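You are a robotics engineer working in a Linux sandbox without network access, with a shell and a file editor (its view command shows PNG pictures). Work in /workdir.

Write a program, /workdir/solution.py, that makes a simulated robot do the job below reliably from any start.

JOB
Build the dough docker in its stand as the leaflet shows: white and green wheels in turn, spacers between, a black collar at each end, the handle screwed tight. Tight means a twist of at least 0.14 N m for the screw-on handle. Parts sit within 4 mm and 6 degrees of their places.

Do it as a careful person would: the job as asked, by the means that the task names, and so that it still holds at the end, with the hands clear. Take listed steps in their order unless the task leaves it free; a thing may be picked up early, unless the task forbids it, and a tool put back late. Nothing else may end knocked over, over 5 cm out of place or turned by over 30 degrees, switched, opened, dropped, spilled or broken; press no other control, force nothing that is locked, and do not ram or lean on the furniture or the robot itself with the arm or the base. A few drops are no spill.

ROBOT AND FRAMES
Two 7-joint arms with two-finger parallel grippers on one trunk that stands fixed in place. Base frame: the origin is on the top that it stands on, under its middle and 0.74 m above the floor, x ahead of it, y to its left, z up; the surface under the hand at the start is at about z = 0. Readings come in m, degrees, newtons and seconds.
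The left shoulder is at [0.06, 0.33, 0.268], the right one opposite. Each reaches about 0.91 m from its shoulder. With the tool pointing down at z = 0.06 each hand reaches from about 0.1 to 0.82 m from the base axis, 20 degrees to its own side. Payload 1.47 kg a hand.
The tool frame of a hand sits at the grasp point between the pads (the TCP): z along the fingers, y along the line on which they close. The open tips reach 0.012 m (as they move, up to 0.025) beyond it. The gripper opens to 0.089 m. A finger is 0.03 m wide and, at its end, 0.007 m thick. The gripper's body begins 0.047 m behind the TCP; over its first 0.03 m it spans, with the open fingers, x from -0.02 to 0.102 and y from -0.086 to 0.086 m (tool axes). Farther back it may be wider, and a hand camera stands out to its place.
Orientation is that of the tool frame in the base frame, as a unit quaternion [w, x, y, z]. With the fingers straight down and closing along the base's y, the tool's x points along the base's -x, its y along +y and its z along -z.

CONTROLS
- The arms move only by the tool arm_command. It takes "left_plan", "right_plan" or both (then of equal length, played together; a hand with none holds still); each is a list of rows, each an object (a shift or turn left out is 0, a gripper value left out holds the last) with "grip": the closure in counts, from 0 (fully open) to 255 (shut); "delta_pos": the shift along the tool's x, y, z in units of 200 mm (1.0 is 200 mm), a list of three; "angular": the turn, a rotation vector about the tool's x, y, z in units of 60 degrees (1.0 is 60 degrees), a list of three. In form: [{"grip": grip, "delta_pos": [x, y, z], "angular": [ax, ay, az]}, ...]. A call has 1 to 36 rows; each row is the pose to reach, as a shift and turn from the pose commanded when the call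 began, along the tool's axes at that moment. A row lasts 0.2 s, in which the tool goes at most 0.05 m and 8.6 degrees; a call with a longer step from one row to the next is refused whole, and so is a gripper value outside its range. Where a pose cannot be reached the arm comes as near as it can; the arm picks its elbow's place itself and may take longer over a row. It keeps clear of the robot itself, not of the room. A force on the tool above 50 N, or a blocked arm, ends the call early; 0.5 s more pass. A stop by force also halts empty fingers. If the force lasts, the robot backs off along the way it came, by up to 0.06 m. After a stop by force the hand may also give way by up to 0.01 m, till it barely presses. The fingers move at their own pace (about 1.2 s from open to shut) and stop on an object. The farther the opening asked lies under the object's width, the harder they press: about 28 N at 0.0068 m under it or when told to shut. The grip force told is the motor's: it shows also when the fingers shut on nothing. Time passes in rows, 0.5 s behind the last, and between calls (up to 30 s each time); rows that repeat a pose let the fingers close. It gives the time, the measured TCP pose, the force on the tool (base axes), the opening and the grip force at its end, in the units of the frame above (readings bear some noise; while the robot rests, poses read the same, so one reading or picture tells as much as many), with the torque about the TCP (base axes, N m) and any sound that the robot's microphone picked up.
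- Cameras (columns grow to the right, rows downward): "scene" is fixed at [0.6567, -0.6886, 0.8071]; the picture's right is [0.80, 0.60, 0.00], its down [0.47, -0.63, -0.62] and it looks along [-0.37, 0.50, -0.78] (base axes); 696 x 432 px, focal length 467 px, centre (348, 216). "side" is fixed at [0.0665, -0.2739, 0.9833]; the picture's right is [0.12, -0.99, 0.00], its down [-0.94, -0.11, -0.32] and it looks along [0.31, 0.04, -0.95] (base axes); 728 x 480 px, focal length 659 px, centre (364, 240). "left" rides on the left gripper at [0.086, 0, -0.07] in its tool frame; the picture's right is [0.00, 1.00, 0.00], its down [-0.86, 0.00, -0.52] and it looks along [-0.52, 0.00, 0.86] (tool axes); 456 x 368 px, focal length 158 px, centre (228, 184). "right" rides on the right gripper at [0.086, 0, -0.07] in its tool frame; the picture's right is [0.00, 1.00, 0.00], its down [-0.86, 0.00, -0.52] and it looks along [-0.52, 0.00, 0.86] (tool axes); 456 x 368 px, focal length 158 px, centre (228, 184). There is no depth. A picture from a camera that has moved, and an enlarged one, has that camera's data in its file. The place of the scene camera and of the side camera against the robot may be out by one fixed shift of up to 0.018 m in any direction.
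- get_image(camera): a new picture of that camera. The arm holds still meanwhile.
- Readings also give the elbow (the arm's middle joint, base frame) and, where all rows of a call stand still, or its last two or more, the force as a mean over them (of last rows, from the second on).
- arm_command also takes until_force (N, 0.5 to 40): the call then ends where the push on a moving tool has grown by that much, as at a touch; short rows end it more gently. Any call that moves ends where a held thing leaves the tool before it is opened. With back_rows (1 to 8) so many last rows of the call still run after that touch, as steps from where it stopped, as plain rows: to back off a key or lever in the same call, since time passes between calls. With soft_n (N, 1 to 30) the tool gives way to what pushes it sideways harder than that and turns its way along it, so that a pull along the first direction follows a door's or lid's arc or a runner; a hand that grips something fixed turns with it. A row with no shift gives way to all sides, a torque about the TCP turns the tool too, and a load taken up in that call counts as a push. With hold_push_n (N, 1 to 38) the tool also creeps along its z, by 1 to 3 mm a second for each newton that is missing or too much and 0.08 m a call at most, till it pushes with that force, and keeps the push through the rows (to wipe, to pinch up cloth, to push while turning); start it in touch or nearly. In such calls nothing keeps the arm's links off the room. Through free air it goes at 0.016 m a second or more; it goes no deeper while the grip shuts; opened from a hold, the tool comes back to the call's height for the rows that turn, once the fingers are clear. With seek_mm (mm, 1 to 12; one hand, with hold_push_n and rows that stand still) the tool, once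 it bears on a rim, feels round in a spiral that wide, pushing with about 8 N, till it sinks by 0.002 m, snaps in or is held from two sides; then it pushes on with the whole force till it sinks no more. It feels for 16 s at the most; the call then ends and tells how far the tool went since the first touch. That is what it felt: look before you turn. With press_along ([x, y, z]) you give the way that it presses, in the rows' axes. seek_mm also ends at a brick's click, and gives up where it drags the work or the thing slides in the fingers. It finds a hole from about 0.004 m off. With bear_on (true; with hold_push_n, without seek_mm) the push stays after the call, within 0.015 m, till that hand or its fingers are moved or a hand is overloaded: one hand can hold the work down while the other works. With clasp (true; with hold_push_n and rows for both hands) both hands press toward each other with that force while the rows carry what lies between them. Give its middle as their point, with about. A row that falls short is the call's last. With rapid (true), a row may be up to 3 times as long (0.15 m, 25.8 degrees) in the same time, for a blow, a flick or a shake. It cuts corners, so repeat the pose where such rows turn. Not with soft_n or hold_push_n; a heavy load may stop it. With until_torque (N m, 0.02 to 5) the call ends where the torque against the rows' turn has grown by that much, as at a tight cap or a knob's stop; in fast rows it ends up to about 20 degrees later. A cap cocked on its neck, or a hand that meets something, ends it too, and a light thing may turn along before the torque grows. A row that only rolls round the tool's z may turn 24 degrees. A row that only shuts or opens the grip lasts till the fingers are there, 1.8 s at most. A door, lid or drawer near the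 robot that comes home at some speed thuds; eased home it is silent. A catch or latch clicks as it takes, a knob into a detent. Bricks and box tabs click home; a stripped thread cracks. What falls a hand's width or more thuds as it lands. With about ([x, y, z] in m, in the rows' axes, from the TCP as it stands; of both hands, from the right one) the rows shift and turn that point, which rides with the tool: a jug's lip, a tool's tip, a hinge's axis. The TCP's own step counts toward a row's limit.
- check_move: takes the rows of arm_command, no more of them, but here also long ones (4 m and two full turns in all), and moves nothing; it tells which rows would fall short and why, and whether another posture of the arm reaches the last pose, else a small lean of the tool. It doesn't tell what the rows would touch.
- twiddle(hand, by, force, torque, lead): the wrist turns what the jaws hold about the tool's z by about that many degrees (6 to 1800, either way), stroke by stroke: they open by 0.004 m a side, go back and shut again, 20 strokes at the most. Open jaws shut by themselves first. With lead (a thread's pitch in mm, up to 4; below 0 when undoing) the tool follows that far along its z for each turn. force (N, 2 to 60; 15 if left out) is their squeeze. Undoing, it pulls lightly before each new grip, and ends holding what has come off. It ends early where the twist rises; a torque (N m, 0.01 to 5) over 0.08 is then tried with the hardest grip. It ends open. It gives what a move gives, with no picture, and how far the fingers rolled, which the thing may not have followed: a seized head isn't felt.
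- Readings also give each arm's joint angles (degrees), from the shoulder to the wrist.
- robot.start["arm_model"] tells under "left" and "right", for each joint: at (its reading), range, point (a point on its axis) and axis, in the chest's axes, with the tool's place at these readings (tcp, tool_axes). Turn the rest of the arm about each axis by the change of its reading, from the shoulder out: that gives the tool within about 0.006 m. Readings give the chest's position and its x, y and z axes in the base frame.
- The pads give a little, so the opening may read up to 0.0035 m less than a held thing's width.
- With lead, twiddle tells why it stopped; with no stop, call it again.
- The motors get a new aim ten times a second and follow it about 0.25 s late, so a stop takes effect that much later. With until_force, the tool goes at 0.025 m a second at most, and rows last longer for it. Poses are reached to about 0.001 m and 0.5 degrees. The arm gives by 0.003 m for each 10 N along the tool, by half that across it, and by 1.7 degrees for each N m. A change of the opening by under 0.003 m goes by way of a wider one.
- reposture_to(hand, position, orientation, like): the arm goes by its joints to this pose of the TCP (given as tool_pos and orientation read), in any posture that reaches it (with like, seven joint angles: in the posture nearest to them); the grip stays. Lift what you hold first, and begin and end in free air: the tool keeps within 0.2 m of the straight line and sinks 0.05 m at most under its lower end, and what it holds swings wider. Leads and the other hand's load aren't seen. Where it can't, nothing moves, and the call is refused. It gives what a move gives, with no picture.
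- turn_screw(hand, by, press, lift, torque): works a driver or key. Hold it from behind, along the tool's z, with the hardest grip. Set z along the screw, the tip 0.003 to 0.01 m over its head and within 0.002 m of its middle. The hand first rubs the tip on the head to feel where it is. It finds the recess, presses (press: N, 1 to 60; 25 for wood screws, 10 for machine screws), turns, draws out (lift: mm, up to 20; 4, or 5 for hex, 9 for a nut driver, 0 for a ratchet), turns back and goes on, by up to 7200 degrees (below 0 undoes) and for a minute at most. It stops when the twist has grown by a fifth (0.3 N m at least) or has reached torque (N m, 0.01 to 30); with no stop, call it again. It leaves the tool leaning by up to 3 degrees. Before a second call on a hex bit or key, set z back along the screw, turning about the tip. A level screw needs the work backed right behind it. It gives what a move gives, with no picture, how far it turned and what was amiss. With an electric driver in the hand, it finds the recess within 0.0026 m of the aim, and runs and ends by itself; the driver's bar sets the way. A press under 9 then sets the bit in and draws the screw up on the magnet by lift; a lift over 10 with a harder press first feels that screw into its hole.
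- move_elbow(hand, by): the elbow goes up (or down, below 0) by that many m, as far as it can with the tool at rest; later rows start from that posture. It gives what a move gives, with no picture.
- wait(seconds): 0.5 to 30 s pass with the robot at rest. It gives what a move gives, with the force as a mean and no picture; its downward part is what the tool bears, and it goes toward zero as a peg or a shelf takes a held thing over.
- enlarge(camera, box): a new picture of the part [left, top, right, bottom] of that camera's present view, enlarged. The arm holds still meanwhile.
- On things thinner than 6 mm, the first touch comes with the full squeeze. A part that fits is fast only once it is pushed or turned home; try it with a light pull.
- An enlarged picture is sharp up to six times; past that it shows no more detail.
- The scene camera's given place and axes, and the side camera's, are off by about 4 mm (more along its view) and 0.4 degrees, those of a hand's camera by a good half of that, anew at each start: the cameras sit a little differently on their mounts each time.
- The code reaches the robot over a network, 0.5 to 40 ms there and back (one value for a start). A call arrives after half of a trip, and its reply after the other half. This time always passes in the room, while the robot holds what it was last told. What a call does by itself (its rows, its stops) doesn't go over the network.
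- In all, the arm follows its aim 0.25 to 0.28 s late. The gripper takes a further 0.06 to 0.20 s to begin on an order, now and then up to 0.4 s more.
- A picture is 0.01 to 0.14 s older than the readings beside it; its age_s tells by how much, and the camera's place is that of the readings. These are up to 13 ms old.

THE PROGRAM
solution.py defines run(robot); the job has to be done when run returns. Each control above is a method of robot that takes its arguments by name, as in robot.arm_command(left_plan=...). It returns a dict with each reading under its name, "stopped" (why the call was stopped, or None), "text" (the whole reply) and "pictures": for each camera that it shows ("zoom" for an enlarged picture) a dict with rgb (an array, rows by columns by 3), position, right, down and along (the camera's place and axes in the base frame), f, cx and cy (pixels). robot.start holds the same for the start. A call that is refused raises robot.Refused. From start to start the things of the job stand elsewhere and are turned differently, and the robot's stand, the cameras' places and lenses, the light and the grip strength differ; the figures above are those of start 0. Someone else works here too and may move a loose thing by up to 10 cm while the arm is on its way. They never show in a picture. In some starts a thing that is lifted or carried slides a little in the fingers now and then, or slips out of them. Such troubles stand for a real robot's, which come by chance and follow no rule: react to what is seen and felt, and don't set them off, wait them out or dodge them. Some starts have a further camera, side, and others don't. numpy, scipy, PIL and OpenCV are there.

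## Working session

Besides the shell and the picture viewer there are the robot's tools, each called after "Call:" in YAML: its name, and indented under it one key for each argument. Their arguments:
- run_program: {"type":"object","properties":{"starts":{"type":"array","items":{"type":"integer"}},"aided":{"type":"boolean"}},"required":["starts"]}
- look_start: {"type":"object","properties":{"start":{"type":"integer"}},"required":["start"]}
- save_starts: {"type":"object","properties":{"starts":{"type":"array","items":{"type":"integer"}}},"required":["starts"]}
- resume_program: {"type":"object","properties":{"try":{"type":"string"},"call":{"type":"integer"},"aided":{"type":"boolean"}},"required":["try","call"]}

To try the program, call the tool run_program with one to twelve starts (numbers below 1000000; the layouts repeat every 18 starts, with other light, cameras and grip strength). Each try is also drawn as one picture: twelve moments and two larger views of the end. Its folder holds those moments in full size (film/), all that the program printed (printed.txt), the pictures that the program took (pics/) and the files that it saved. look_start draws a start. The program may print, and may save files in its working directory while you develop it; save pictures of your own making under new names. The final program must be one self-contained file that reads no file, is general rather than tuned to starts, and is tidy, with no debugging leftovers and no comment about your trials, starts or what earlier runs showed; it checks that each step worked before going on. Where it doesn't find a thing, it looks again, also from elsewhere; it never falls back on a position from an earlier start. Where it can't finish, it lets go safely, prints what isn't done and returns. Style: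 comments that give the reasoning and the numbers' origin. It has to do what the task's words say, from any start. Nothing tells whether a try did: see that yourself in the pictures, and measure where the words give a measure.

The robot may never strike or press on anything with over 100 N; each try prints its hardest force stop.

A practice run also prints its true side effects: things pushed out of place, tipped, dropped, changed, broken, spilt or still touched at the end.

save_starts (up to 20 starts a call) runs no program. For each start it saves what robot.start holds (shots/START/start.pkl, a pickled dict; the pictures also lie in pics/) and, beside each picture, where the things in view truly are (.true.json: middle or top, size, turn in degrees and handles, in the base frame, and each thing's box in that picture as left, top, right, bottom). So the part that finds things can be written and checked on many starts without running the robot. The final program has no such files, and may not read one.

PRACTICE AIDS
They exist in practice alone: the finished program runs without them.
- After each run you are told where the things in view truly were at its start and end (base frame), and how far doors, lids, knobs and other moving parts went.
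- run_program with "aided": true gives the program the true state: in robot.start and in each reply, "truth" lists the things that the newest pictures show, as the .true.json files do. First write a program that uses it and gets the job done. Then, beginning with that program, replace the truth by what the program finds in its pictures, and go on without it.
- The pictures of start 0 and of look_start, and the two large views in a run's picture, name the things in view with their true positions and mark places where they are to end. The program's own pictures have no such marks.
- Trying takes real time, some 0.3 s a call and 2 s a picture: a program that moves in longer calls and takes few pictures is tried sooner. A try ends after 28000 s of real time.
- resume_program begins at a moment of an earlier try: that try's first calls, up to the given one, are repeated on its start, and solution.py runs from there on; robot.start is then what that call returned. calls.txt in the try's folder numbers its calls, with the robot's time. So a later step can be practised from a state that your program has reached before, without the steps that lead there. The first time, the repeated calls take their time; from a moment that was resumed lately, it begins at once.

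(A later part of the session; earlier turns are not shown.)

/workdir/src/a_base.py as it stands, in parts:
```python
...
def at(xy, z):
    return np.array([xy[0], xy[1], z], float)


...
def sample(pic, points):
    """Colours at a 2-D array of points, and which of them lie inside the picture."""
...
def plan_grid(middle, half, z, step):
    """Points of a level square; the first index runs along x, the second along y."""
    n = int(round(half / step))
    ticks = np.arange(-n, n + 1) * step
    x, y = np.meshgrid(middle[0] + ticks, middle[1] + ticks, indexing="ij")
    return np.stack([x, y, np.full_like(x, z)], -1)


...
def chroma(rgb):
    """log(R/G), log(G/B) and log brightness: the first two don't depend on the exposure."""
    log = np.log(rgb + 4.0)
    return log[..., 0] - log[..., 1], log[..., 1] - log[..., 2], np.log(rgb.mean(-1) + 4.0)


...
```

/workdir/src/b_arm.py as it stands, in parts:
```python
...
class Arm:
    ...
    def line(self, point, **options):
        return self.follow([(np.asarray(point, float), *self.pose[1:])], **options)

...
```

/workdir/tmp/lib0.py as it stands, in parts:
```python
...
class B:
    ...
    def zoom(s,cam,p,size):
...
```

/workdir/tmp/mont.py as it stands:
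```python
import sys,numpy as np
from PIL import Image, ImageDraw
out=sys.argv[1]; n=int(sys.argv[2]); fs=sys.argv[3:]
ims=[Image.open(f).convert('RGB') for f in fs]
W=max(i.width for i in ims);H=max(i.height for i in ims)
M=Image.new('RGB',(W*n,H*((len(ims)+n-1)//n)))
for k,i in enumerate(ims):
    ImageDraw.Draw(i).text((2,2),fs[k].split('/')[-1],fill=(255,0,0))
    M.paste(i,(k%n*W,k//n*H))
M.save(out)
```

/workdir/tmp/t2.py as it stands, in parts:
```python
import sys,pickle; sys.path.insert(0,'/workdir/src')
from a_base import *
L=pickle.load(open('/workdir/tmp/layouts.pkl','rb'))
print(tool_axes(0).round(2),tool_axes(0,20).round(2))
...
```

Call:
run_program:
  starts: [0,1,2,3,4,5,6,7,8]

```text
start 0: the program ran to its end; ended at 18 s after 9 calls; force stops 0; side effects: none; picture: runs/008_start0/film.png
truly, at the start (base frame, m): end collar middle [0.545, -0.443, 0.025], turned -28.0 degrees; fine pin wheel middle [0.283, -0.027, 0.025], turned -52.0 degrees; spacer middle [0.494, -0.416, 0.025], turned -14.0 degrees; coarse pin wheel middle [0.488, -0.232, 0.025], turned -7.0 degrees; spacer middle [0.442, -0.389, 0.025], turned 0.0 degrees; fine pin wheel middle [0.328, -0.102, 0.025], turned -24.0 degrees; spacer middle [0.391, -0.362, 0.025], turned 14.0 degrees; coarse pin wheel middle [0.524, -0.349, 0.025], turned 21.0 degrees; spacer middle [0.144, -0.105, 0.025], turned -3.0 degrees; fine pin wheel middle [0.208, -0.071, 0.025], turned 4.0 degrees; spacer middle [0.173, -0.155, 0.025], turned 11.0 degrees; coarse pin wheel middle [0.447, -0.309, 0.025], turned 49.0 degrees; spacer middle [0.203, -0.205, 0.025], turned 25.0 degrees; fine pin wheel middle [0.253, -0.146, 0.025], turned 32.0 degrees; end collar middle [0.114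, -0.055, 0.025], turned 39.0 degrees; screw-on handle middle [0.565, -0.272, 0.058], turned -28.0 degrees
truly, at the end (base frame, m): end collar middle [0.545, -0.443, 0.025], turned -28.0 degrees; fine pin wheel middle [0.283, -0.027, 0.025], turned -52.0 degrees; spacer middle [0.494, -0.416, 0.025], turned -14.0 degrees; coarse pin wheel middle [0.488, -0.232, 0.025], turned -7.0 degrees; spacer middle [0.442, -0.389, 0.025], turned 0.0 degrees; fine pin wheel middle [0.328, -0.102, 0.025], turned -24.0 degrees; spacer middle [0.391, -0.362, 0.025], turned 14.0 degrees; coarse pin wheel middle [0.524, -0.349, 0.025], turned 21.0 degrees; spacer middle [0.144, -0.105, 0.025], turned -3.0 degrees; fine pin wheel middle [0.208, -0.071, 0.025], turned 4.0 degrees; spacer middle [0.173, -0.155, 0.025], turned 11.0 degrees; coarse pin wheel middle [0.447, -0.309, 0.025], turned 49.0 degrees; spacer middle [0.203, -0.205, 0.025], turned 25.0 degrees; fine pin wheel middle [0.253, -0.146, 0.025], turned 32.0 degrees; end collar middle [0.114, -0.055, 0.025], turned 39.0 degrees; screw-on handle middle [0.565, -0.272, 0.058], turned -28.0 degrees
park left 0.2985112189469445 -30.17027802541145 [0.28477926 0.1993314 ]
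True chest axes: [[1.0, 0.0, 0.0], [0.0, 1.0, 0.0], [0.0, 0.0, 1.0]] [24.1, -39.8, 3.5, 122.6, 2.3, 97.2, -3.1]
[ 0.405 -0.177  0.42 ] -131 True [-1.1 -1.2 -0.2] [4.8, -17.7, 14.9, 102.6, 4.4, 94.5, -29.4] []
[ 0.51  -0.335  0.32 ] 179 True [-1.1 -2.5  1. ] [-8.1, -5.8, 6.7, 107.9, 0.7, 78.1, -0.9] []
[ 0.235 -0.095  0.32 ] 233 True [ 2.9  0.7 -1.8] [19.2, -40.6, 23.6, 133.6, 15.2, 84.8, -17.2] []
[ 0.372 -0.215  0.32 ] 200 True [ 1.7  0.5 -0.7] [2.2, -29.4, 13.9, 128.5, 6.9, 80.1, -6.9] []

start 1: the program ran to its end; ended at 18 s after 9 calls; force stops 0; side effects: none; picture: runs/008_start1/film.png
truly, at the start (base frame, m): end collar middle [0.575, -0.439, 0.025], turned -18.0 degrees; fine pin wheel middle [0.279, -0.02, 0.025], turned -50.0 degrees; spacer middle [0.52, -0.421, 0.025], turned -4.0 degrees; coarse pin wheel middle [0.482, -0.241, 0.025], turned 3.0 degrees; spacer middle [0.465, -0.404, 0.025], turned 10.0 degrees; fine pin wheel middle [0.326, -0.093, 0.025], turned -22.0 degrees; spacer middle [0.409, -0.386, 0.025], turned 24.0 degrees; coarse pin wheel middle [0.538, -0.35, 0.025], turned 31.0 degrees; spacer middle [0.142, -0.104, 0.025], turned -1.0 degrees; fine pin wheel middle [0.206, -0.068, 0.025], turned 6.0 degrees; spacer middle [0.174, -0.153, 0.025], turned 13.0 degrees; coarse pin wheel middle [0.455, -0.324, 0.025], turned 59.0 degrees; spacer middle [0.206, -0.201, 0.025], turned 27.0 degrees; fine pin wheel middle [0.253, -0.141, 0.025], turned 34.0 degrees; end collar middle [0.111, -0.055, 0.025], turned 41.0 degrees; screw-on handle middle [0.564, -0.268, 0.058], turned -18.0 degrees
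truly, at the end (base frame, m): end collar middle [0.575, -0.439, 0.025], turned -18.0 degrees; fine pin wheel middle [0.279, -0.02, 0.025], turned -50.0 degrees; spacer middle [0.52, -0.421, 0.025], turned -4.0 degrees; coarse pin wheel middle [0.482, -0.241, 0.025], turned 3.0 degrees; spacer middle [0.465, -0.404, 0.025], turned 10.0 degrees; fine pin wheel middle [0.326, -0.093, 0.025], turned -22.0 degrees; spacer middle [0.409, -0.386, 0.025], turned 24.0 degrees; coarse pin wheel middle [0.538, -0.35, 0.025], turned 31.0 degrees; spacer middle [0.142, -0.104, 0.025], turned -1.0 degrees; fine pin wheel middle [0.206, -0.068, 0.025], turned 6.0 degrees; spacer middle [0.174, -0.153, 0.025], turned 13.0 degrees; coarse pin wheel middle [0.455, -0.324, 0.025], turned 59.0 degrees; spacer middle [0.206, -0.201, 0.025], turned 27.0 degrees; fine pin wheel middle [0.253, -0.141, 0.025], turned 34.0 degrees; end collar middle [0.111, -0.055, 0.025], turned 41.0 degrees; screw-on handle middle [0.564, -0.268, 0.058], turned -18.0 degrees
park left 0.2905036904172532 -30.42760923918562 [0.28419013 0.19832318]
True chest axes: [[1.0, 0.0, 0.0], [0.0, 1.0, 0.0], [0.0, 0.0, 1.0]] [13.0, -40.8, 9.9, 122.6, 6.6, 97.4, -9.0]
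[ 0.397 -0.169  0.42 ] -130 True [-0.5  0.3  0.2] [-2.3, -19.1, 21.5, 102.9, 6.8, 95.0, -31.2] []
[ 0.51 -0.33  0.32] 180 True [-0.1 -0.6 -0.1] [-15.2, -6.0, 14.2, 108.2, 1.6, 77.5, -1.3] []
[ 0.22  -0.085  0.32 ] 237 True [ 1.3  0.2 -1.1] [15.4, -43.3, 28.2, 133.3, 18.8, 86.5, -21.2] []
[ 0.365 -0.208  0.32 ] 202 True [0.2 0.8 0. ] [-4.0, -31.5, 19.9, 128.9, 10.0, 81.3, -10.3] []

start 2: the program ran to its end; ended at 18 s after 9 calls; force stops 0; side effects: none; picture: runs/008_start2/film.png
truly, at the start (base frame, m): end collar middle [0.108, 0.016, 0.025], turned -135.0 degrees; fine pin wheel middle [0.605, 0.247, 0.025], turned -114.0 degrees; spacer middle [0.15, 0.057, 0.025], turned -121.0 degrees; coarse pin wheel middle [0.327, 0.008, 0.025], turned -114.0 degrees; spacer middle [0.191, 0.098, 0.025], turned -107.0 degrees; fine pin wheel middle [0.559, 0.173, 0.025], turned -86.0 degrees; spacer middle [0.232, 0.139, 0.025], turned -93.0 degrees; coarse pin wheel middle [0.204, 0.008, 0.025], turned -86.0 degrees; spacer middle [0.47, 0.334, 0.025], turned -65.0 degrees; fine pin wheel middle [0.53, 0.293, 0.025], turned -58.0 degrees; spacer middle [0.44, 0.284, 0.025], turned -51.0 degrees; coarse pin wheel middle [0.266, 0.07, 0.025], turned -58.0 degrees; spacer middle [0.41, 0.235, 0.025], turned -37.0 degrees; fine pin wheel middle [0.485, 0.218, 0.025], turned -30.0 degrees; end collar middle [0.5, 0.384, 0.025], turned -23.0 degrees; screw-on handle middle [0.265, -0.054, 0.058], turned -135.0 degrees
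truly, at the end (base frame, m): end collar middle [0.108, 0.016, 0.025], turned -135.0 degrees; fine pin wheel middle [0.605, 0.247, 0.025], turned -114.0 degrees; spacer middle [0.15, 0.057, 0.025], turned -121.0 degrees; coarse pin wheel middle [0.327, 0.008, 0.025], turned -114.0 degrees; spacer middle [0.191, 0.098, 0.025], turned -107.0 degrees; fine pin wheel middle [0.559, 0.173, 0.025], turned -86.0 degrees; spacer middle [0.232, 0.139, 0.025], turned -93.0 degrees; coarse pin wheel middle [0.204, 0.008, 0.025], turned -86.0 degrees; spacer middle [0.47, 0.334, 0.025], turned -65.0 degrees; fine pin wheel middle [0.53, 0.293, 0.025], turned -58.0 degrees; spacer middle [0.44, 0.284, 0.025], turned -51.0 degrees; coarse pin wheel middle [0.266, 0.07, 0.025], turned -58.0 degrees; spacer middle [0.41, 0.235, 0.025], turned -37.0 degrees; fine pin wheel middle [0.485, 0.218, 0.025], turned -30.0 degrees; end collar middle [0.5, 0.384, 0.025], turned -23.0 degrees; screw-on handle middle [0.265, -0.054, 0.058], turned -135.0 degrees
park right 0.2463856602246014 26.379213914876672 [ 0.29292698 -0.21447935]
True chest axes: [[1.0, 0.0, 0.0], [0.0, 1.0, 0.0], [0.0, 0.0, 1.0]] [0.9, -41.8, 14.5, 122.4, 9.8, 98.2, -13.1]
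[0.41 0.11 0.42] 131 True [ 0.4 -0.5 -0.2] [-15.8, -13.5, 40.2, 95.7, 8.7, 94.7, -25.1] []
[0.235 0.025 0.32 ] 120 True [-0.1  0.7 -0.4] [-1.0, -39.3, 44.3, 124.4, 25.9, 86.3, -25.7] []
[0.52 0.27 0.32] 173 True [-0.5 -0.9  0.6] [-33.1, -3.8, 39.2, 104.9, 2.5, 78.3, -1.9] []
[0.378 0.148 0.32 ] 150 True [ 0.  -0.9 -0.3] [-20.6, -30.2, 39.4, 122.7, 18.7, 82.0, -17.9] []

start 3: the program ran to its end; ended at 17 s after 9 calls; force stops 0; side effects: none; picture: runs/008_start3/film.png
truly, at the start (base frame, m): end collar middle [0.087, 0.047, 0.025], turned -132.0 degrees; fine pin wheel middle [0.563, 0.241, 0.025], turned -152.0 degrees; spacer middle [0.126, 0.09, 0.025], turned -118.0 degrees; coarse pin wheel middle [0.306, 0.049, 0.025], turned -111.0 degrees; spacer middle [0.166, 0.133, 0.025], turned -104.0 degrees; fine pin wheel middle [0.482, 0.209, 0.025], turned -124.0 degrees; spacer middle [0.205, 0.175, 0.025], turned -90.0 degrees; coarse pin wheel middle [0.183, 0.044, 0.025], turned -83.0 degrees; spacer middle [0.508, 0.391, 0.025], turned -103.0 degrees; fine pin wheel middle [0.531, 0.322, 0.025], turned -96.0 degrees; spacer middle [0.454, 0.37, 0.025], turned -89.0 degrees; coarse pin wheel middle [0.242, 0.108, 0.025], turned -55.0 degrees; spacer middle [0.4, 0.349, 0.025], turned -75.0 degrees; fine pin wheel middle [0.45, 0.29, 0.025], turned -68.0 degrees; end collar middle [0.562, 0.412, 0.025], turned -61.0 degrees; screw-on handle middle [0.247, -0.015, 0.058], turned -132.0 degrees
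truly, at the end (base frame, m): end collar middle [0.087, 0.047, 0.025], turned -132.0 degrees; fine pin wheel middle [0.563, 0.241, 0.025], turned -152.0 degrees; spacer middle [0.126, 0.09, 0.025], turned -118.0 degrees; coarse pin wheel middle [0.306, 0.049, 0.025], turned -111.0 degrees; spacer middle [0.166, 0.133, 0.025], turned -104.0 degrees; fine pin wheel middle [0.482, 0.209, 0.025], turned -124.0 degrees; spacer middle [0.205, 0.175, 0.025], turned -90.0 degrees; coarse pin wheel middle [0.183, 0.044, 0.025], turned -83.0 degrees; spacer middle [0.508, 0.391, 0.025], turned -103.0 degrees; fine pin wheel middle [0.531, 0.322, 0.025], turned -96.0 degrees; spacer middle [0.454, 0.37, 0.025], turned -89.0 degrees; coarse pin wheel middle [0.242, 0.108, 0.025], turned -55.0 degrees; spacer middle [0.4, 0.349, 0.025], turned -75.0 degrees; fine pin wheel middle [0.45, 0.29, 0.025], turned -68.0 degrees; end collar middle [0.562, 0.412, 0.025], turned -61.0 degrees; screw-on handle middle [0.247, -0.015, 0.058], turned -132.0 degrees
park right 0.2640918692602861 28.994754858586198 [ 0.28741266 -0.20397032]
True chest axes: [[1.0, 0.0, 0.0], [0.0, 1.0, 0.0], [0.0, 0.0, 1.0]] [16.2, -39.9, 7.5, 122.3, 4.7, 97.4, -6.3]
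[0.397 0.139 0.42 ] 130 True [ 0.1 -0.1  0.7] [9.5, -15.4, 16.1, 100.4, 4.1, 94.6, -24.3] []
[0.215 0.05  0.32 ] 119 True [-0.2  1.5 -1.8] [21.7, -37.0, 28.6, 130.2, 16.6, 83.6, -17.8] []
[0.515 0.305 0.32 ] 177 True [ 1.7  0.  -0.5] [-7.7, -4.3, 10.3, 106.5, 0.9, 77.8, -0.8] []
[0.365 0.178 0.32 ] 153 True [-1.   0.3  0.3] [2.4, -28.9, 18.8, 127.3, 9.0, 80.5, -9.2] []

start 4: the program ran to its end; ended at 15 s after 9 calls; force stops 0; side effects: none; picture: runs/008_start4/film.png
truly, at the start (base frame, m): end collar middle [0.178, -0.365, 0.025], turned -83.0 degrees; fine pin wheel middle [0.377, 0.171, 0.025], turned -100.0 degrees; spacer middle [0.171, -0.307, 0.025], turned -69.0 degrees; coarse pin wheel middle [0.32, -0.198, 0.025], turned -62.0 degrees; spacer middle [0.165, -0.25, 0.025], turned -55.0 degrees; fine pin wheel middle [0.351, 0.088, 0.025], turned -72.0 degrees; spacer middle [0.158, -0.192, 0.025], turned -41.0 degrees; coarse pin wheel middle [0.243, -0.295, 0.025], turned -34.0 degrees; spacer middle [0.225, 0.222, 0.025], turned -51.0 degrees; fine pin wheel middle [0.294, 0.197, 0.025], turned -44.0 degrees; spacer middle [0.208, 0.167, 0.025], turned -37.0 degrees; coarse pin wheel middle [0.233, -0.208, 0.025], turned -6.0 degrees; spacer middle [0.19, 0.112, 0.025], turned -23.0 degrees; fine pin wheel middle [0.268, 0.114, 0.025], turned -16.0 degrees; end collar middle [0.242, 0.278, 0.025], turned -9.0 degrees; screw-on handle middle [0.33, -0.285, 0.058], turned -83.0 degrees
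truly, at the end (base frame, m): end collar middle [0.178, -0.365, 0.025], turned -83.0 degrees; fine pin wheel middle [0.377, 0.171, 0.025], turned -100.0 degrees; spacer middle [0.171, -0.307, 0.025], turned -69.0 degrees; coarse pin wheel middle [0.32, -0.198, 0.025], turned -62.0 degrees; spacer middle [0.165, -0.25, 0.025], turned -55.0 degrees; fine pin wheel middle [0.351, 0.088, 0.025], turned -72.0 degrees; spacer middle [0.158, -0.192, 0.025], turned -41.0 degrees; coarse pin wheel middle [0.243, -0.295, 0.025], turned -34.0 degrees; spacer middle [0.225, 0.222, 0.025], turned -51.0 degrees; fine pin wheel middle [0.294, 0.197, 0.025], turned -44.0 degrees; spacer middle [0.208, 0.167, 0.025], turned -37.0 degrees; coarse pin wheel middle [0.233, -0.208, 0.025], turned -6.0 degrees; spacer middle [0.19, 0.112, 0.025], turned -23.0 degrees; fine pin wheel middle [0.268, 0.114, 0.025], turned -16.0 degrees; end collar middle [0.242, 0.278, 0.025], turned -9.0 degrees; screw-on handle middle [0.33, -0.285, 0.058], turned -83.0 degrees
park left 0.4573042871425471 -150.58750528324734 [-0.16648775  0.20231563]
False chest axes: [[1.0, 0.0, 0.0], [0.0, 1.0, 0.0], [0.0, 0.0, 1.0]] [52.4, -9.1, 25.9, 104.5, 4.1, 83.7, -91.9]
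[ 0.32  -0.047  0.42 ] 175 True [ 0.9 -0.2  0. ] [-3.9, -21.6, 38.7, 100.9, 13.5, 96.0, 39.3] []
[ 0.25 -0.26  0.32] 200 True [-0.6  1.  -0.7] [6.2, -56.8, 7.8, 143.7, 6.7, 92.7, -9.2] []
[0.29  0.175 0.32 ] 246 False [ 21.6 -49.9  -0.1] [175.8, -30.5, -94.6, 91.0, -30.4, 86.5, 21.3] ['right hand out of reach, approached as far as the arm can: row 10 (row 10: joint 1 at its end (1 is at the shoulder); short by 0.012 m and 1.0 degrees)']
[ 0.27  -0.042  0.32 ] 234 True [ 0.1 -0.3 -1.1] [124.2, -45.2, -48.5, 123.7, -32.5, 89.4, 31.7] []

start 5: the program ran to its end; ended at 17 s after 9 calls; force stops 0; side effects: none; picture: runs/008_start5/film.png
truly, at the start (base frame, m): end collar middle [0.399, -0.554, 0.025], turned -39.0 degrees; fine pin wheel middle [0.207, -0.001, 0.025], turned -35.0 degrees; spacer middle [0.354, -0.518, 0.025], turned -25.0 degrees; coarse pin wheel middle [0.383, -0.336, 0.025], turned -18.0 degrees; spacer middle [0.309, -0.482, 0.025], turned -11.0 degrees; fine pin wheel middle [0.272, -0.06, 0.025], turned -7.0 degrees; spacer middle [0.263, -0.445, 0.025], turned 3.0 degrees; coarse pin wheel middle [0.397, -0.458, 0.025], turned 10.0 degrees; spacer middle [0.097, -0.117, 0.025], turned 14.0 degrees; fine pin wheel middle [0.149, -0.066, 0.025], turned 21.0 degrees; spacer middle [0.14, -0.156, 0.025], turned 28.0 degrees; coarse pin wheel middle [0.329, -0.404, 0.025], turned 38.0 degrees; spacer middle [0.182, -0.195, 0.025], turned 42.0 degrees; fine pin wheel middle [0.213, -0.124, 0.025], turned 49.0 degrees; end collar middle [0.054, -0.078, 0.025], turned 56.0 degrees; screw-on handle middle [0.451, -0.391, 0.058], turned -39.0 degrees
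truly, at the end (base frame, m): end collar middle [0.399, -0.554, 0.025], turned -39.0 degrees; fine pin wheel middle [0.207, -0.001, 0.025], turned -35.0 degrees; spacer middle [0.354, -0.518, 0.025], turned -25.0 degrees; coarse pin wheel middle [0.383, -0.336, 0.025], turned -18.0 degrees; spacer middle [0.309, -0.482, 0.025], turned -11.0 degrees; fine pin wheel middle [0.272, -0.06, 0.025], turned -7.0 degrees; spacer middle [0.263, -0.445, 0.025], turned 3.0 degrees; coarse pin wheel middle [0.397, -0.458, 0.025], turned 10.0 degrees; spacer middle [0.097, -0.117, 0.025], turned 14.0 degrees; fine pin wheel middle [0.149, -0.066, 0.025], turned 21.0 degrees; spacer middle [0.14, -0.156, 0.025], turned 28.0 degrees; coarse pin wheel middle [0.329, -0.404, 0.025], turned 38.0 degrees; spacer middle [0.182, -0.195, 0.025], turned 42.0 degrees; fine pin wheel middle [0.213, -0.124, 0.025], turned 49.0 degrees; end collar middle [0.054, -0.078, 0.025], turned 56.0 degrees; screw-on handle middle [0.451, -0.391, 0.058], turned -39.0 degrees
park left 0.3084509194179114 -29.763890661355617 [0.28570041 0.20092899]
True chest axes: [[1.0, 0.0, 0.0], [0.0, 1.0, 0.0], [0.0, 0.0, 1.0]] [14.8, -40.2, 8.4, 122.3, 5.6, 97.7, -7.4]
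[ 0.32  -0.234  0.42 ] -148 True [0.7 0.2 0.5] [2.7, -35.8, 10.5, 116.0, 6.0, 99.3, -19.4] []
[ 0.385 -0.435  0.32 ] 162 True [ 1.3 -1.1  0.2] [-17.6, -26.4, -0.4, 127.0, -0.1, 79.6, -0.3] []
[ 0.17  -0.085  0.32 ] 246 True [-0.1 -1.   0.5] [25.7, -48.5, 25.6, 136.2, 18.9, 89.3, -22.9] []
[ 0.278 -0.26   0.32 ] 198 True [-0.9 -2.3  0.8] [2.5, -51.4, 8.8, 141.2, 7.1, 89.9, -9.7] []

start 6: the program ran to its end; ended at 16 s after 9 calls; force stops 0; side effects: none; picture: runs/008_start6/film.png
truly, at the start (base frame, m): end collar middle [0.365, -0.561, 0.025], turned -61.0 degrees; fine pin wheel middle [0.307, 0.035, 0.025], turned -42.0 degrees; spacer middle [0.337, -0.511, 0.025], turned -47.0 degrees; coarse pin wheel middle [0.433, -0.353, 0.025], turned -40.0 degrees; spacer middle [0.309, -0.46, 0.025], turned -33.0 degrees; fine pin wheel middle [0.365, -0.03, 0.025], turned -14.0 degrees; spacer middle [0.281, -0.409, 0.025], turned -19.0 degrees; coarse pin wheel middle [0.399, -0.471, 0.025], turned -12.0 degrees; spacer middle [0.184, -0.067, 0.025], turned 7.0 degrees; fine pin wheel middle [0.242, -0.022, 0.025], turned 14.0 degrees; spacer middle [0.222, -0.111, 0.025], turned 21.0 degrees; coarse pin wheel middle [0.357, -0.396, 0.025], turned 16.0 degrees; spacer middle [0.26, -0.154, 0.025], turned 35.0 degrees; fine pin wheel middle [0.299, -0.087, 0.025], turned 42.0 degrees; end collar middle [0.146, -0.023, 0.025], turned 49.0 degrees; screw-on handle middle [0.475, -0.429, 0.058], turned -61.0 degrees
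truly, at the end (base frame, m): end collar middle [0.365, -0.561, 0.025], turned -61.0 degrees; fine pin wheel middle [0.307, 0.035, 0.025], turned -42.0 degrees; spacer middle [0.337, -0.511, 0.025], turned -47.0 degrees; coarse pin wheel middle [0.433, -0.353, 0.025], turned -40.0 degrees; spacer middle [0.309, -0.46, 0.025], turned -33.0 degrees; fine pin wheel middle [0.365, -0.03, 0.025], turned -14.0 degrees; spacer middle [0.281, -0.409, 0.025], turned -19.0 degrees; coarse pin wheel middle [0.399, -0.471, 0.025], turned -12.0 degrees; spacer middle [0.184, -0.067, 0.025], turned 7.0 degrees; fine pin wheel middle [0.242, -0.022, 0.025], turned 14.0 degrees; spacer middle [0.222, -0.111, 0.025], turned 21.0 degrees; coarse pin wheel middle [0.357, -0.396, 0.025], turned 16.0 degrees; spacer middle [0.26, -0.154, 0.025], turned 35.0 degrees; fine pin wheel middle [0.299, -0.087, 0.025], turned 42.0 degrees; end collar middle [0.146, -0.023, 0.025], turned 49.0 degrees; screw-on handle middle [0.475, -0.429, 0.058], turned -61.0 degrees
park left 0.4978960539944419 -154.46719351448775 [-0.17460804  0.21793276]
False chest axes: [[1.0, 0.0, 0.0], [0.0, 1.0, 0.0], [0.0, 0.0, 1.0]] [55.6, -21.6, 36.9, 110.7, 12.6, 87.1, -76.2]
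[ 0.375 -0.214  0.42 ] -162 True [ 0.1 -0.3  0.4] [-14.2, -27.4, 23.5, 108.4, 10.6, 97.2, -10.0] []
[ 0.395 -0.435  0.32 ] 163 True [ 0.9 -1.3  1.1] [-30.4, -24.8, 10.4, 125.1, 4.3, 79.8, -4.2] []
[ 0.26  -0.025  0.32 ] 237 True [-0.4 -1.8  0.4] [5.6, -31.1, 39.3, 123.0, 19.3, 82.6, -18.9] []
[ 0.328 -0.23   0.32 ] 200 True [-0.2  0.   2.8] [-8.4, -41.5, 19.6, 134.3, 13.3, 85.5, -14.8] []

start 7: the program ran to its end; ended at 16 s after 9 calls; force stops 0; side effects: none; picture: runs/008_start7/film.png
truly, at the start (base frame, m): end collar middle [0.379, -0.559, 0.025], turned -41.0 degrees; fine pin wheel middle [0.235, -0.003, 0.025], turned -41.0 degrees; spacer middle [0.335, -0.521, 0.025], turned -27.0 degrees; coarse pin wheel middle [0.371, -0.341, 0.025], turned -20.0 degrees; spacer middle [0.292, -0.483, 0.025], turned -13.0 degrees; fine pin wheel middle [0.293, -0.067, 0.025], turned -13.0 degrees; spacer middle [0.248, -0.445, 0.025], turned 1.0 degrees; coarse pin wheel middle [0.38, -0.463, 0.025], turned 8.0 degrees; spacer middle [0.113, -0.107, 0.025], turned 8.0 degrees; fine pin wheel middle [0.17, -0.061, 0.025], turned 15.0 degrees; spacer middle [0.152, -0.15, 0.025], turned 22.0 degrees; coarse pin wheel middle [0.314, -0.407, 0.025], turned 36.0 degrees; spacer middle [0.191, -0.193, 0.025], turned 36.0 degrees; fine pin wheel middle [0.228, -0.126, 0.025], turned 43.0 degrees; end collar middle [0.074, -0.064, 0.025], turned 50.0 degrees; screw-on handle middle [0.437, -0.398, 0.058], turned -41.0 degrees
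truly, at the end (base frame, m): end collar middle [0.379, -0.559, 0.025], turned -41.0 degrees; fine pin wheel middle [0.235, -0.003, 0.025], turned -41.0 degrees; spacer middle [0.335, -0.521, 0.025], turned -27.0 degrees; coarse pin wheel middle [0.371, -0.341, 0.025], turned -20.0 degrees; spacer middle [0.292, -0.483, 0.025], turned -13.0 degrees; fine pin wheel middle [0.293, -0.067, 0.025], turned -13.0 degrees; spacer middle [0.248, -0.445, 0.025], turned 1.0 degrees; coarse pin wheel middle [0.38, -0.463, 0.025], turned 8.0 degrees; spacer middle [0.113, -0.107, 0.025], turned 8.0 degrees; fine pin wheel middle [0.17, -0.061, 0.025], turned 15.0 degrees; spacer middle [0.152, -0.15, 0.025], turned 22.0 degrees; coarse pin wheel middle [0.314, -0.407, 0.025], turned 36.0 degrees; spacer middle [0.191, -0.193, 0.025], turned 36.0 degrees; fine pin wheel middle [0.228, -0.126, 0.025], turned 43.0 degrees; end collar middle [0.074, -0.064, 0.025], turned 50.0 degrees; screw-on handle middle [0.437, -0.398, 0.058], turned -41.0 degrees
park left 0.44494120997425973 -150.11483488614456 [-0.1654267   0.20045155]
False chest axes: [[1.0, 0.0, 0.0], [0.0, 1.0, 0.0], [0.0, 0.0, 1.0]] [64.7, -24.3, 29.3, 115.3, 11.6, 86.3, -73.2]
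[ 0.317 -0.234  0.42 ] -152 True [-0.1  0.5 -0.4] [13.3, -36.0, 4.3, 116.9, 2.5, 98.8, -10.2] []
[ 0.365 -0.435  0.32 ] 161 True [ 2.2 -0.3 -0.7] [-6.1, -30.7, -9.7, 129.8, -5.2, 80.6, 5.5] []
[ 0.18 -0.08  0.32] 244 True [ 1.9 -0.5  1.8] [34.6, -43.1, 19.9, 135.2, 13.3, 86.3, -15.8] []
[ 0.272 -0.258  0.32 ] 199 True [-0.5 -0.8  0.4] [13.4, -51.4, 2.9, 141.7, 2.7, 89.5, -3.7] []

start 8: the program crashed; ended at 0 s after 0 calls; force stops 0; side effects: none; picture: runs/008_start8/film.png
truly, at the start (base frame, m): end collar middle [0.425, -0.542, 0.025], turned -54.0 degrees; fine pin wheel middle [0.157, -0.054, 0.025], turned -13.0 degrees; spacer middle [0.391, -0.495, 0.025], turned -40.0 degrees; coarse pin wheel middle [0.466, -0.327, 0.025], turned -33.0 degrees; spacer middle [0.357, -0.449, 0.025], turned -26.0 degrees; fine pin wheel middle [0.239, -0.083, 0.025], turned 15.0 degrees; spacer middle [0.323, -0.402, 0.025], turned -12.0 degrees; coarse pin wheel middle [0.448, -0.449, 0.025], turned -5.0 degrees; spacer middle [0.1, -0.204, 0.025], turned 36.0 degrees; fine pin wheel middle [0.128, -0.136, 0.025], turned 43.0 degrees; spacer middle [0.155, -0.223, 0.025], turned 50.0 degrees; coarse pin wheel middle [0.396, -0.379, 0.025], turned 23.0 degrees; spacer middle [0.21, -0.243, 0.025], turned 64.0 degrees; fine pin wheel middle [0.21, -0.165, 0.025], turned 71.0 degrees; end collar middle [0.046, -0.184, 0.025], turned 78.0 degrees; screw-on handle middle [0.518, -0.398, 0.058], turned -54.0 degrees
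truly, at the end (base frame, m): end collar middle [0.425, -0.542, 0.025], turned -54.0 degrees; fine pin wheel middle [0.157, -0.054, 0.025], turned -13.0 degrees; spacer middle [0.391, -0.495, 0.025], turned -40.0 degrees; coarse pin wheel middle [0.466, -0.327, 0.025], turned -33.0 degrees; spacer middle [0.357, -0.449, 0.025], turned -26.0 degrees; fine pin wheel middle [0.239, -0.083, 0.025], turned 15.0 degrees; spacer middle [0.323, -0.402, 0.025], turned -12.0 degrees; coarse pin wheel middle [0.448, -0.449, 0.025], turned -5.0 degrees; spacer middle [0.1, -0.204, 0.025], turned 36.0 degrees; fine pin wheel middle [0.128, -0.136, 0.025], turned 43.0 degrees; spacer middle [0.155, -0.223, 0.025], turned 50.0 degrees; coarse pin wheel middle [0.396, -0.379, 0.025], turned 23.0 degrees; spacer middle [0.21, -0.243, 0.025], turned 64.0 degrees; fine pin wheel middle [0.21, -0.165, 0.025], turned 71.0 degrees; end collar middle [0.046, -0.184, 0.025], turned 78.0 degrees; screw-on handle middle [0.518, -0.398, 0.058], turned -54.0 degrees
Traceback (most recent call last):
  File "solution.py", line 238, in run
    d,az,p=max(best,key=lambda b:b[0]); print('park',idle.name,d,az,p)
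           ~~~^^^^^^^^^^^^^^^^^^^^^^^^
ValueError: max() iterable argument is empty
```

```bash
cd /workdir; ls runs/008_start0; python3 tmp/mont.py tmp/a.png 4 runs/008_start{0,2,4,7}/pics/*zoom.png
```

```text
calls.txt
film
film.png
pics
printed.txt
solution.py
survey.pkl
```

View /workdir/tmp/a.png

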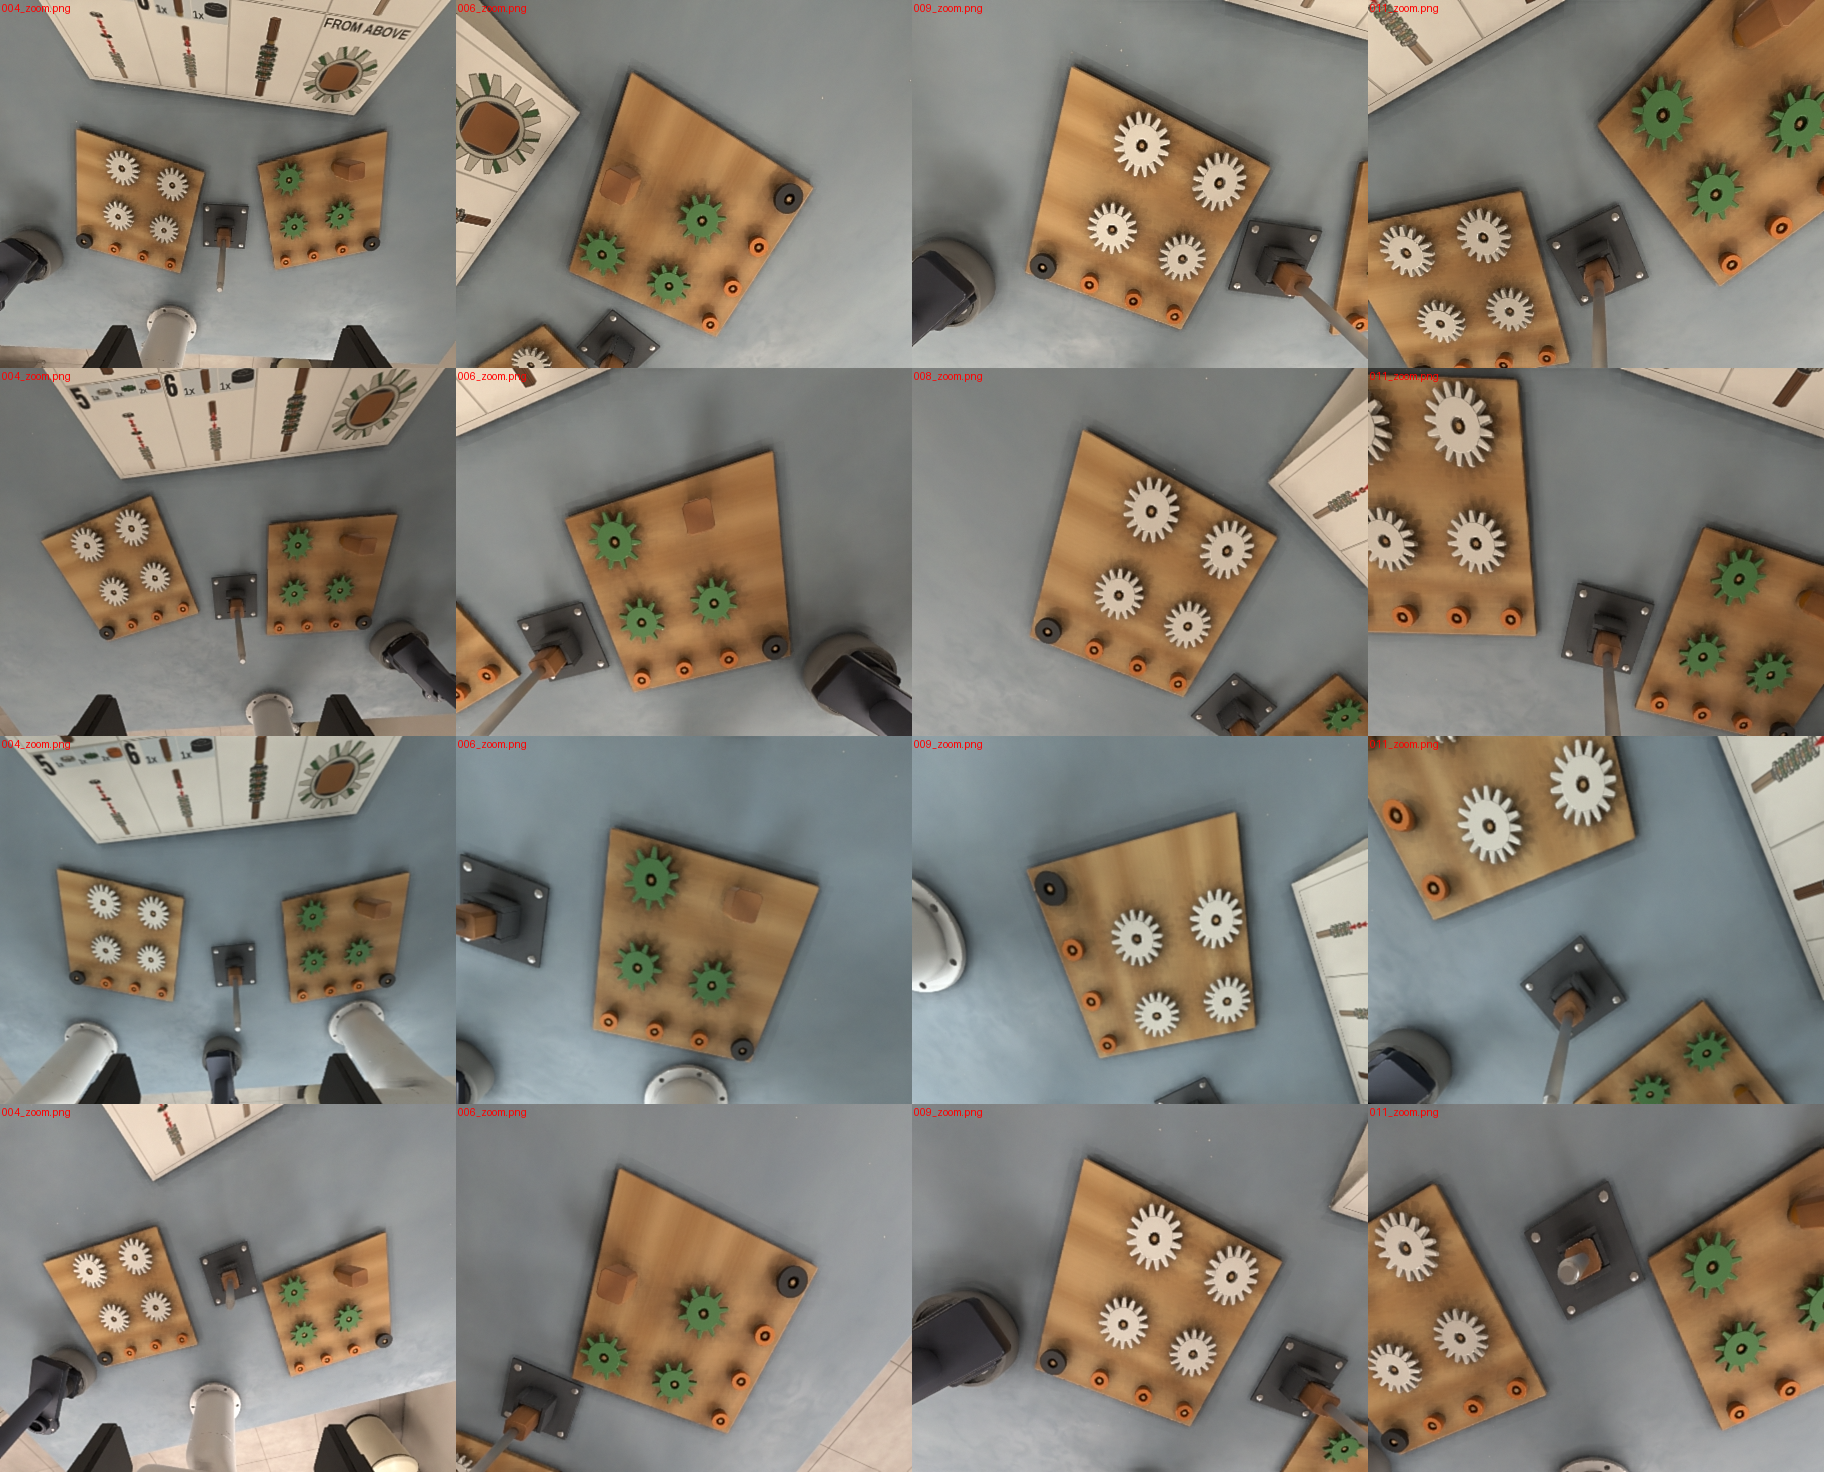

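```bash
cd /workdir/tmp; cat > col2.py <<'E'
import sys,pickle,glob; sys.path.insert(0,'/workdir/src')
from a_base import *
np.set_printoptions(precision=2,suppress=True,linewidth=200)
L=pickle.load(open('layouts.pkl','rb'))
out={}
for s in range(8):
    S=pickle.load(open(f'../runs/008_start{s}/survey.pkl','rb'))
    for k in ('board0','board1','over'):
        c=S[k]; red,yel,lig=chroma(c['rgb'].astype(float))
        m=(yel>0.27)&(red>0.1)&(red<0.45); W=np.array([np.median(v[m]) for v in(red,yel,lig)])
        m2=(yel<0.03)&(lig>W[2]-0.3); T=np.array([np.median(v[m2]) for v in(red,yel,lig)])
        print(s,k,W,T-W,np.array([np.percentile(v[m],[2,98]) for v in(red,yel,lig)]).ravel()-np.repeat(W,2)) if k!='board1' else 0
        if k=='over': continue
        for t in L[s]:
            r={'spacer':.0085,'end collar':.011,'screw-on handle':.007}.get(t['name'],.012)
            a=np.linspace(0,6.28,24); P=at(t['centre'],t['foot_top_z'][1])+np.stack([r*np.cos(a),r*np.sin(a),0*a],1)
            rgb,seen=sample(c,P[None])
            if seen.all(): out.setdefault(t['name'],[]).append(np.array(chroma(np.median(rgb[0],0)))-W)
for n,v in out.items():
    v=np.array(v); print(n,len(v),*[np.percentile(v[:,i],[0,25,50,75,100]) for i in range(3)])
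E
python3 col2.py
```

```text
0 board0 [0.32 0.47 4.78] [-0.34 -0.44  0.21] [-0.11  0.1  -0.15  0.08 -0.8   0.22]
0 over [0.31 0.46 4.68] [-0.33 -0.43  0.25] [-0.12  0.1  -0.17  0.09 -0.89  0.29]
1 board0 [0.29 0.38 4.67] [-0.35 -0.43  0.19] [-0.07  0.13 -0.09  0.09 -0.69  0.22]
1 over [0.28 0.38 4.71] [-0.34 -0.42  0.2 ] [-0.07  0.13 -0.09  0.1  -0.69  0.3 ]
2 board0 [0.33 0.46 4.73] [-0.35 -0.44  0.14] [-0.1   0.09 -0.13  0.09 -0.79  0.25]
2 over [0.32 0.45 4.54] [-0.33 -0.43  0.26] [-0.11  0.1  -0.15  0.1  -0.77  0.34]
3 board0 [0.28 0.45 4.7 ] [-0.34 -0.43  0.19] [-0.1   0.11 -0.14  0.09 -0.79  0.26]
3 over [0.27 0.44 4.56] [-0.33 -0.42  0.23] [-0.11  0.15 -0.15  0.12 -0.8   0.31]
4 board0 [0.25 0.4  4.69] [-0.35 -0.43  0.19] [-0.07  0.11 -0.09  0.08 -0.7   0.2 ]
4 over [0.24 0.39 4.63] [-0.34 -0.42  0.2 ] [-0.07  0.14 -0.1   0.11 -0.62  0.28]
5 board0 [0.27 0.41 4.66] [-0.35 -0.43  0.16] [-0.07  0.11 -0.08  0.09 -0.69  0.2 ]
5 over [0.26 0.39 4.68] [-0.34 -0.42  0.13] [-0.08  0.13 -0.1   0.12 -0.83  0.23]
6 board0 [0.31 0.45 4.76] [-0.34 -0.44  0.15] [-0.09  0.12 -0.12  0.08 -0.71  0.21]
6 over [0.3  0.43 4.74] [-0.33 -0.41  0.14] [-0.1   0.09 -0.13  0.09 -0.66  0.26]
7 board0 [0.32 0.43 4.78] [-0.34 -0.44  0.16] [-0.08  0.11 -0.1   0.08 -0.72  0.2 ]
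7 over [0.3  0.41 4.89] [-0.32 -0.42  0.11] [-0.08  0.11 -0.11  0.08 -0.73  0.22]
end collar 16 [-0.26 -0.25 -0.24 -0.22 -0.21] [-0.38 -0.37 -0.37 -0.36 -0.34] [-0.85 -0.6  -0.55 -0.53 -0.5 ]
spacer 51 [-0.17  0.13  0.18  0.22  0.27] [-0.1   0.1   0.14  0.18  0.24] [-0.16 -0.02  0.06  0.15  0.27]
coarse pin wheel 27 [-0.7  -0.68 -0.67 -0.65 -0.62] [0.02 0.06 0.08 0.09 0.14] [-0.41 -0.24 -0.18 -0.15 -0.04]
screw-on handle 8 [0.1  0.11 0.11 0.12 0.14] [0.01 0.02 0.02 0.03 0.04] [-0.25 -0.23 -0.22 -0.17 -0.15]
fine pin wheel 32 [-0.22 -0.22 -0.22 -0.21 -0.2 ] [-0.33 -0.32 -0.32 -0.32 -0.31] [0.44 0.46 0.49 0.53 0.56]
```

```bash
cd /workdir/tmp; cat > util.py <<'E'
import sys,json,pickle,glob; sys.path.insert(0,'/workdir/src')
import numpy as np
from PIL import Image
np.set_printoptions(precision=4,suppress=True,linewidth=200)
def load(path):
    path=path.replace('.png','').replace('.json','')
    c={k:(np.array(v) if isinstance(v,list) else v) for k,v in json.load(open(path+'.json')).items()}
    c['rgb']=np.array(Image.open(path+'.png').convert('RGB')); return c
def mont(ims,n,out='/workdir/tmp/a.png'):
    ims=[np.clip(i,0,255).astype(np.uint8) for i in ims]; ims=[np.dstack([i]*3) if i.ndim==2 else i for i in ims]
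    H=max(i.shape[0] for i in ims);W=max(i.shape[1] for i in ims); M=np.zeros((H*((len(ims)+n-1)//n),W*n,3),np.uint8)
    for k,i in enumerate(ims): M[k//n*H:k//n*H+i.shape[0],k%n*W:k%n*W+i.shape[1]]=i
    Image.fromarray(M).save(out)
E
ls ../runs/006_start0/pics/*zoom.png | xargs -n1 basename | tr '\n' ' '; cat > t3.py <<'E'
from util import *; from a_base import *
ims=[]
zs=sorted(glob.glob('../runs/006_start0/pics/*zoom.png'))
for f,P,half in [(zs[0],(0.545,-0.443),.02),(zs[6],(0.253,-0.146),.032),(zs[12],(0.494,-0.416),.016),(zs[18],(0.524,-0.349),.032)]:
    c=load(f); step=half/320
    rgb,_=sample(c,plan_grid(P,half,0.03,step)); rgb=np.clip(rgb*(2.2 if f==zs[0] else 1),0,255).astype(np.uint8).copy()
    for k in range(-int(half*1000),int(half*1000)+1):
        x=int(320+k*.001/step); l=14 if k%5==0 else 6
        cv2.line(rgb,(x,320-l),(x,320),(255,0,0),1); cv2.line(rgb,(320-l,x),(320,x),(255,0,0),1)
    ims.append(rgb)
mont(ims,2)
E
python3 t3.py
```

```text
005_zoom.png 008_zoom.png 012_zoom.png 015_zoom.png 016_zoom.png 019_zoom.png 023_zoom.png 026_zoom.png 030_zoom.png 033_zoom.png 034_zoom.png 037_zoom.png 041_zoom.png 044_zoom.png 048_zoom.png 051_zoom.png 052_zoom.png 055_zoom.png 059_zoom.png 062_zoom.png 066_zoom.png 069_zoom.png 070_zoom.png 073_zoom.png 
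```

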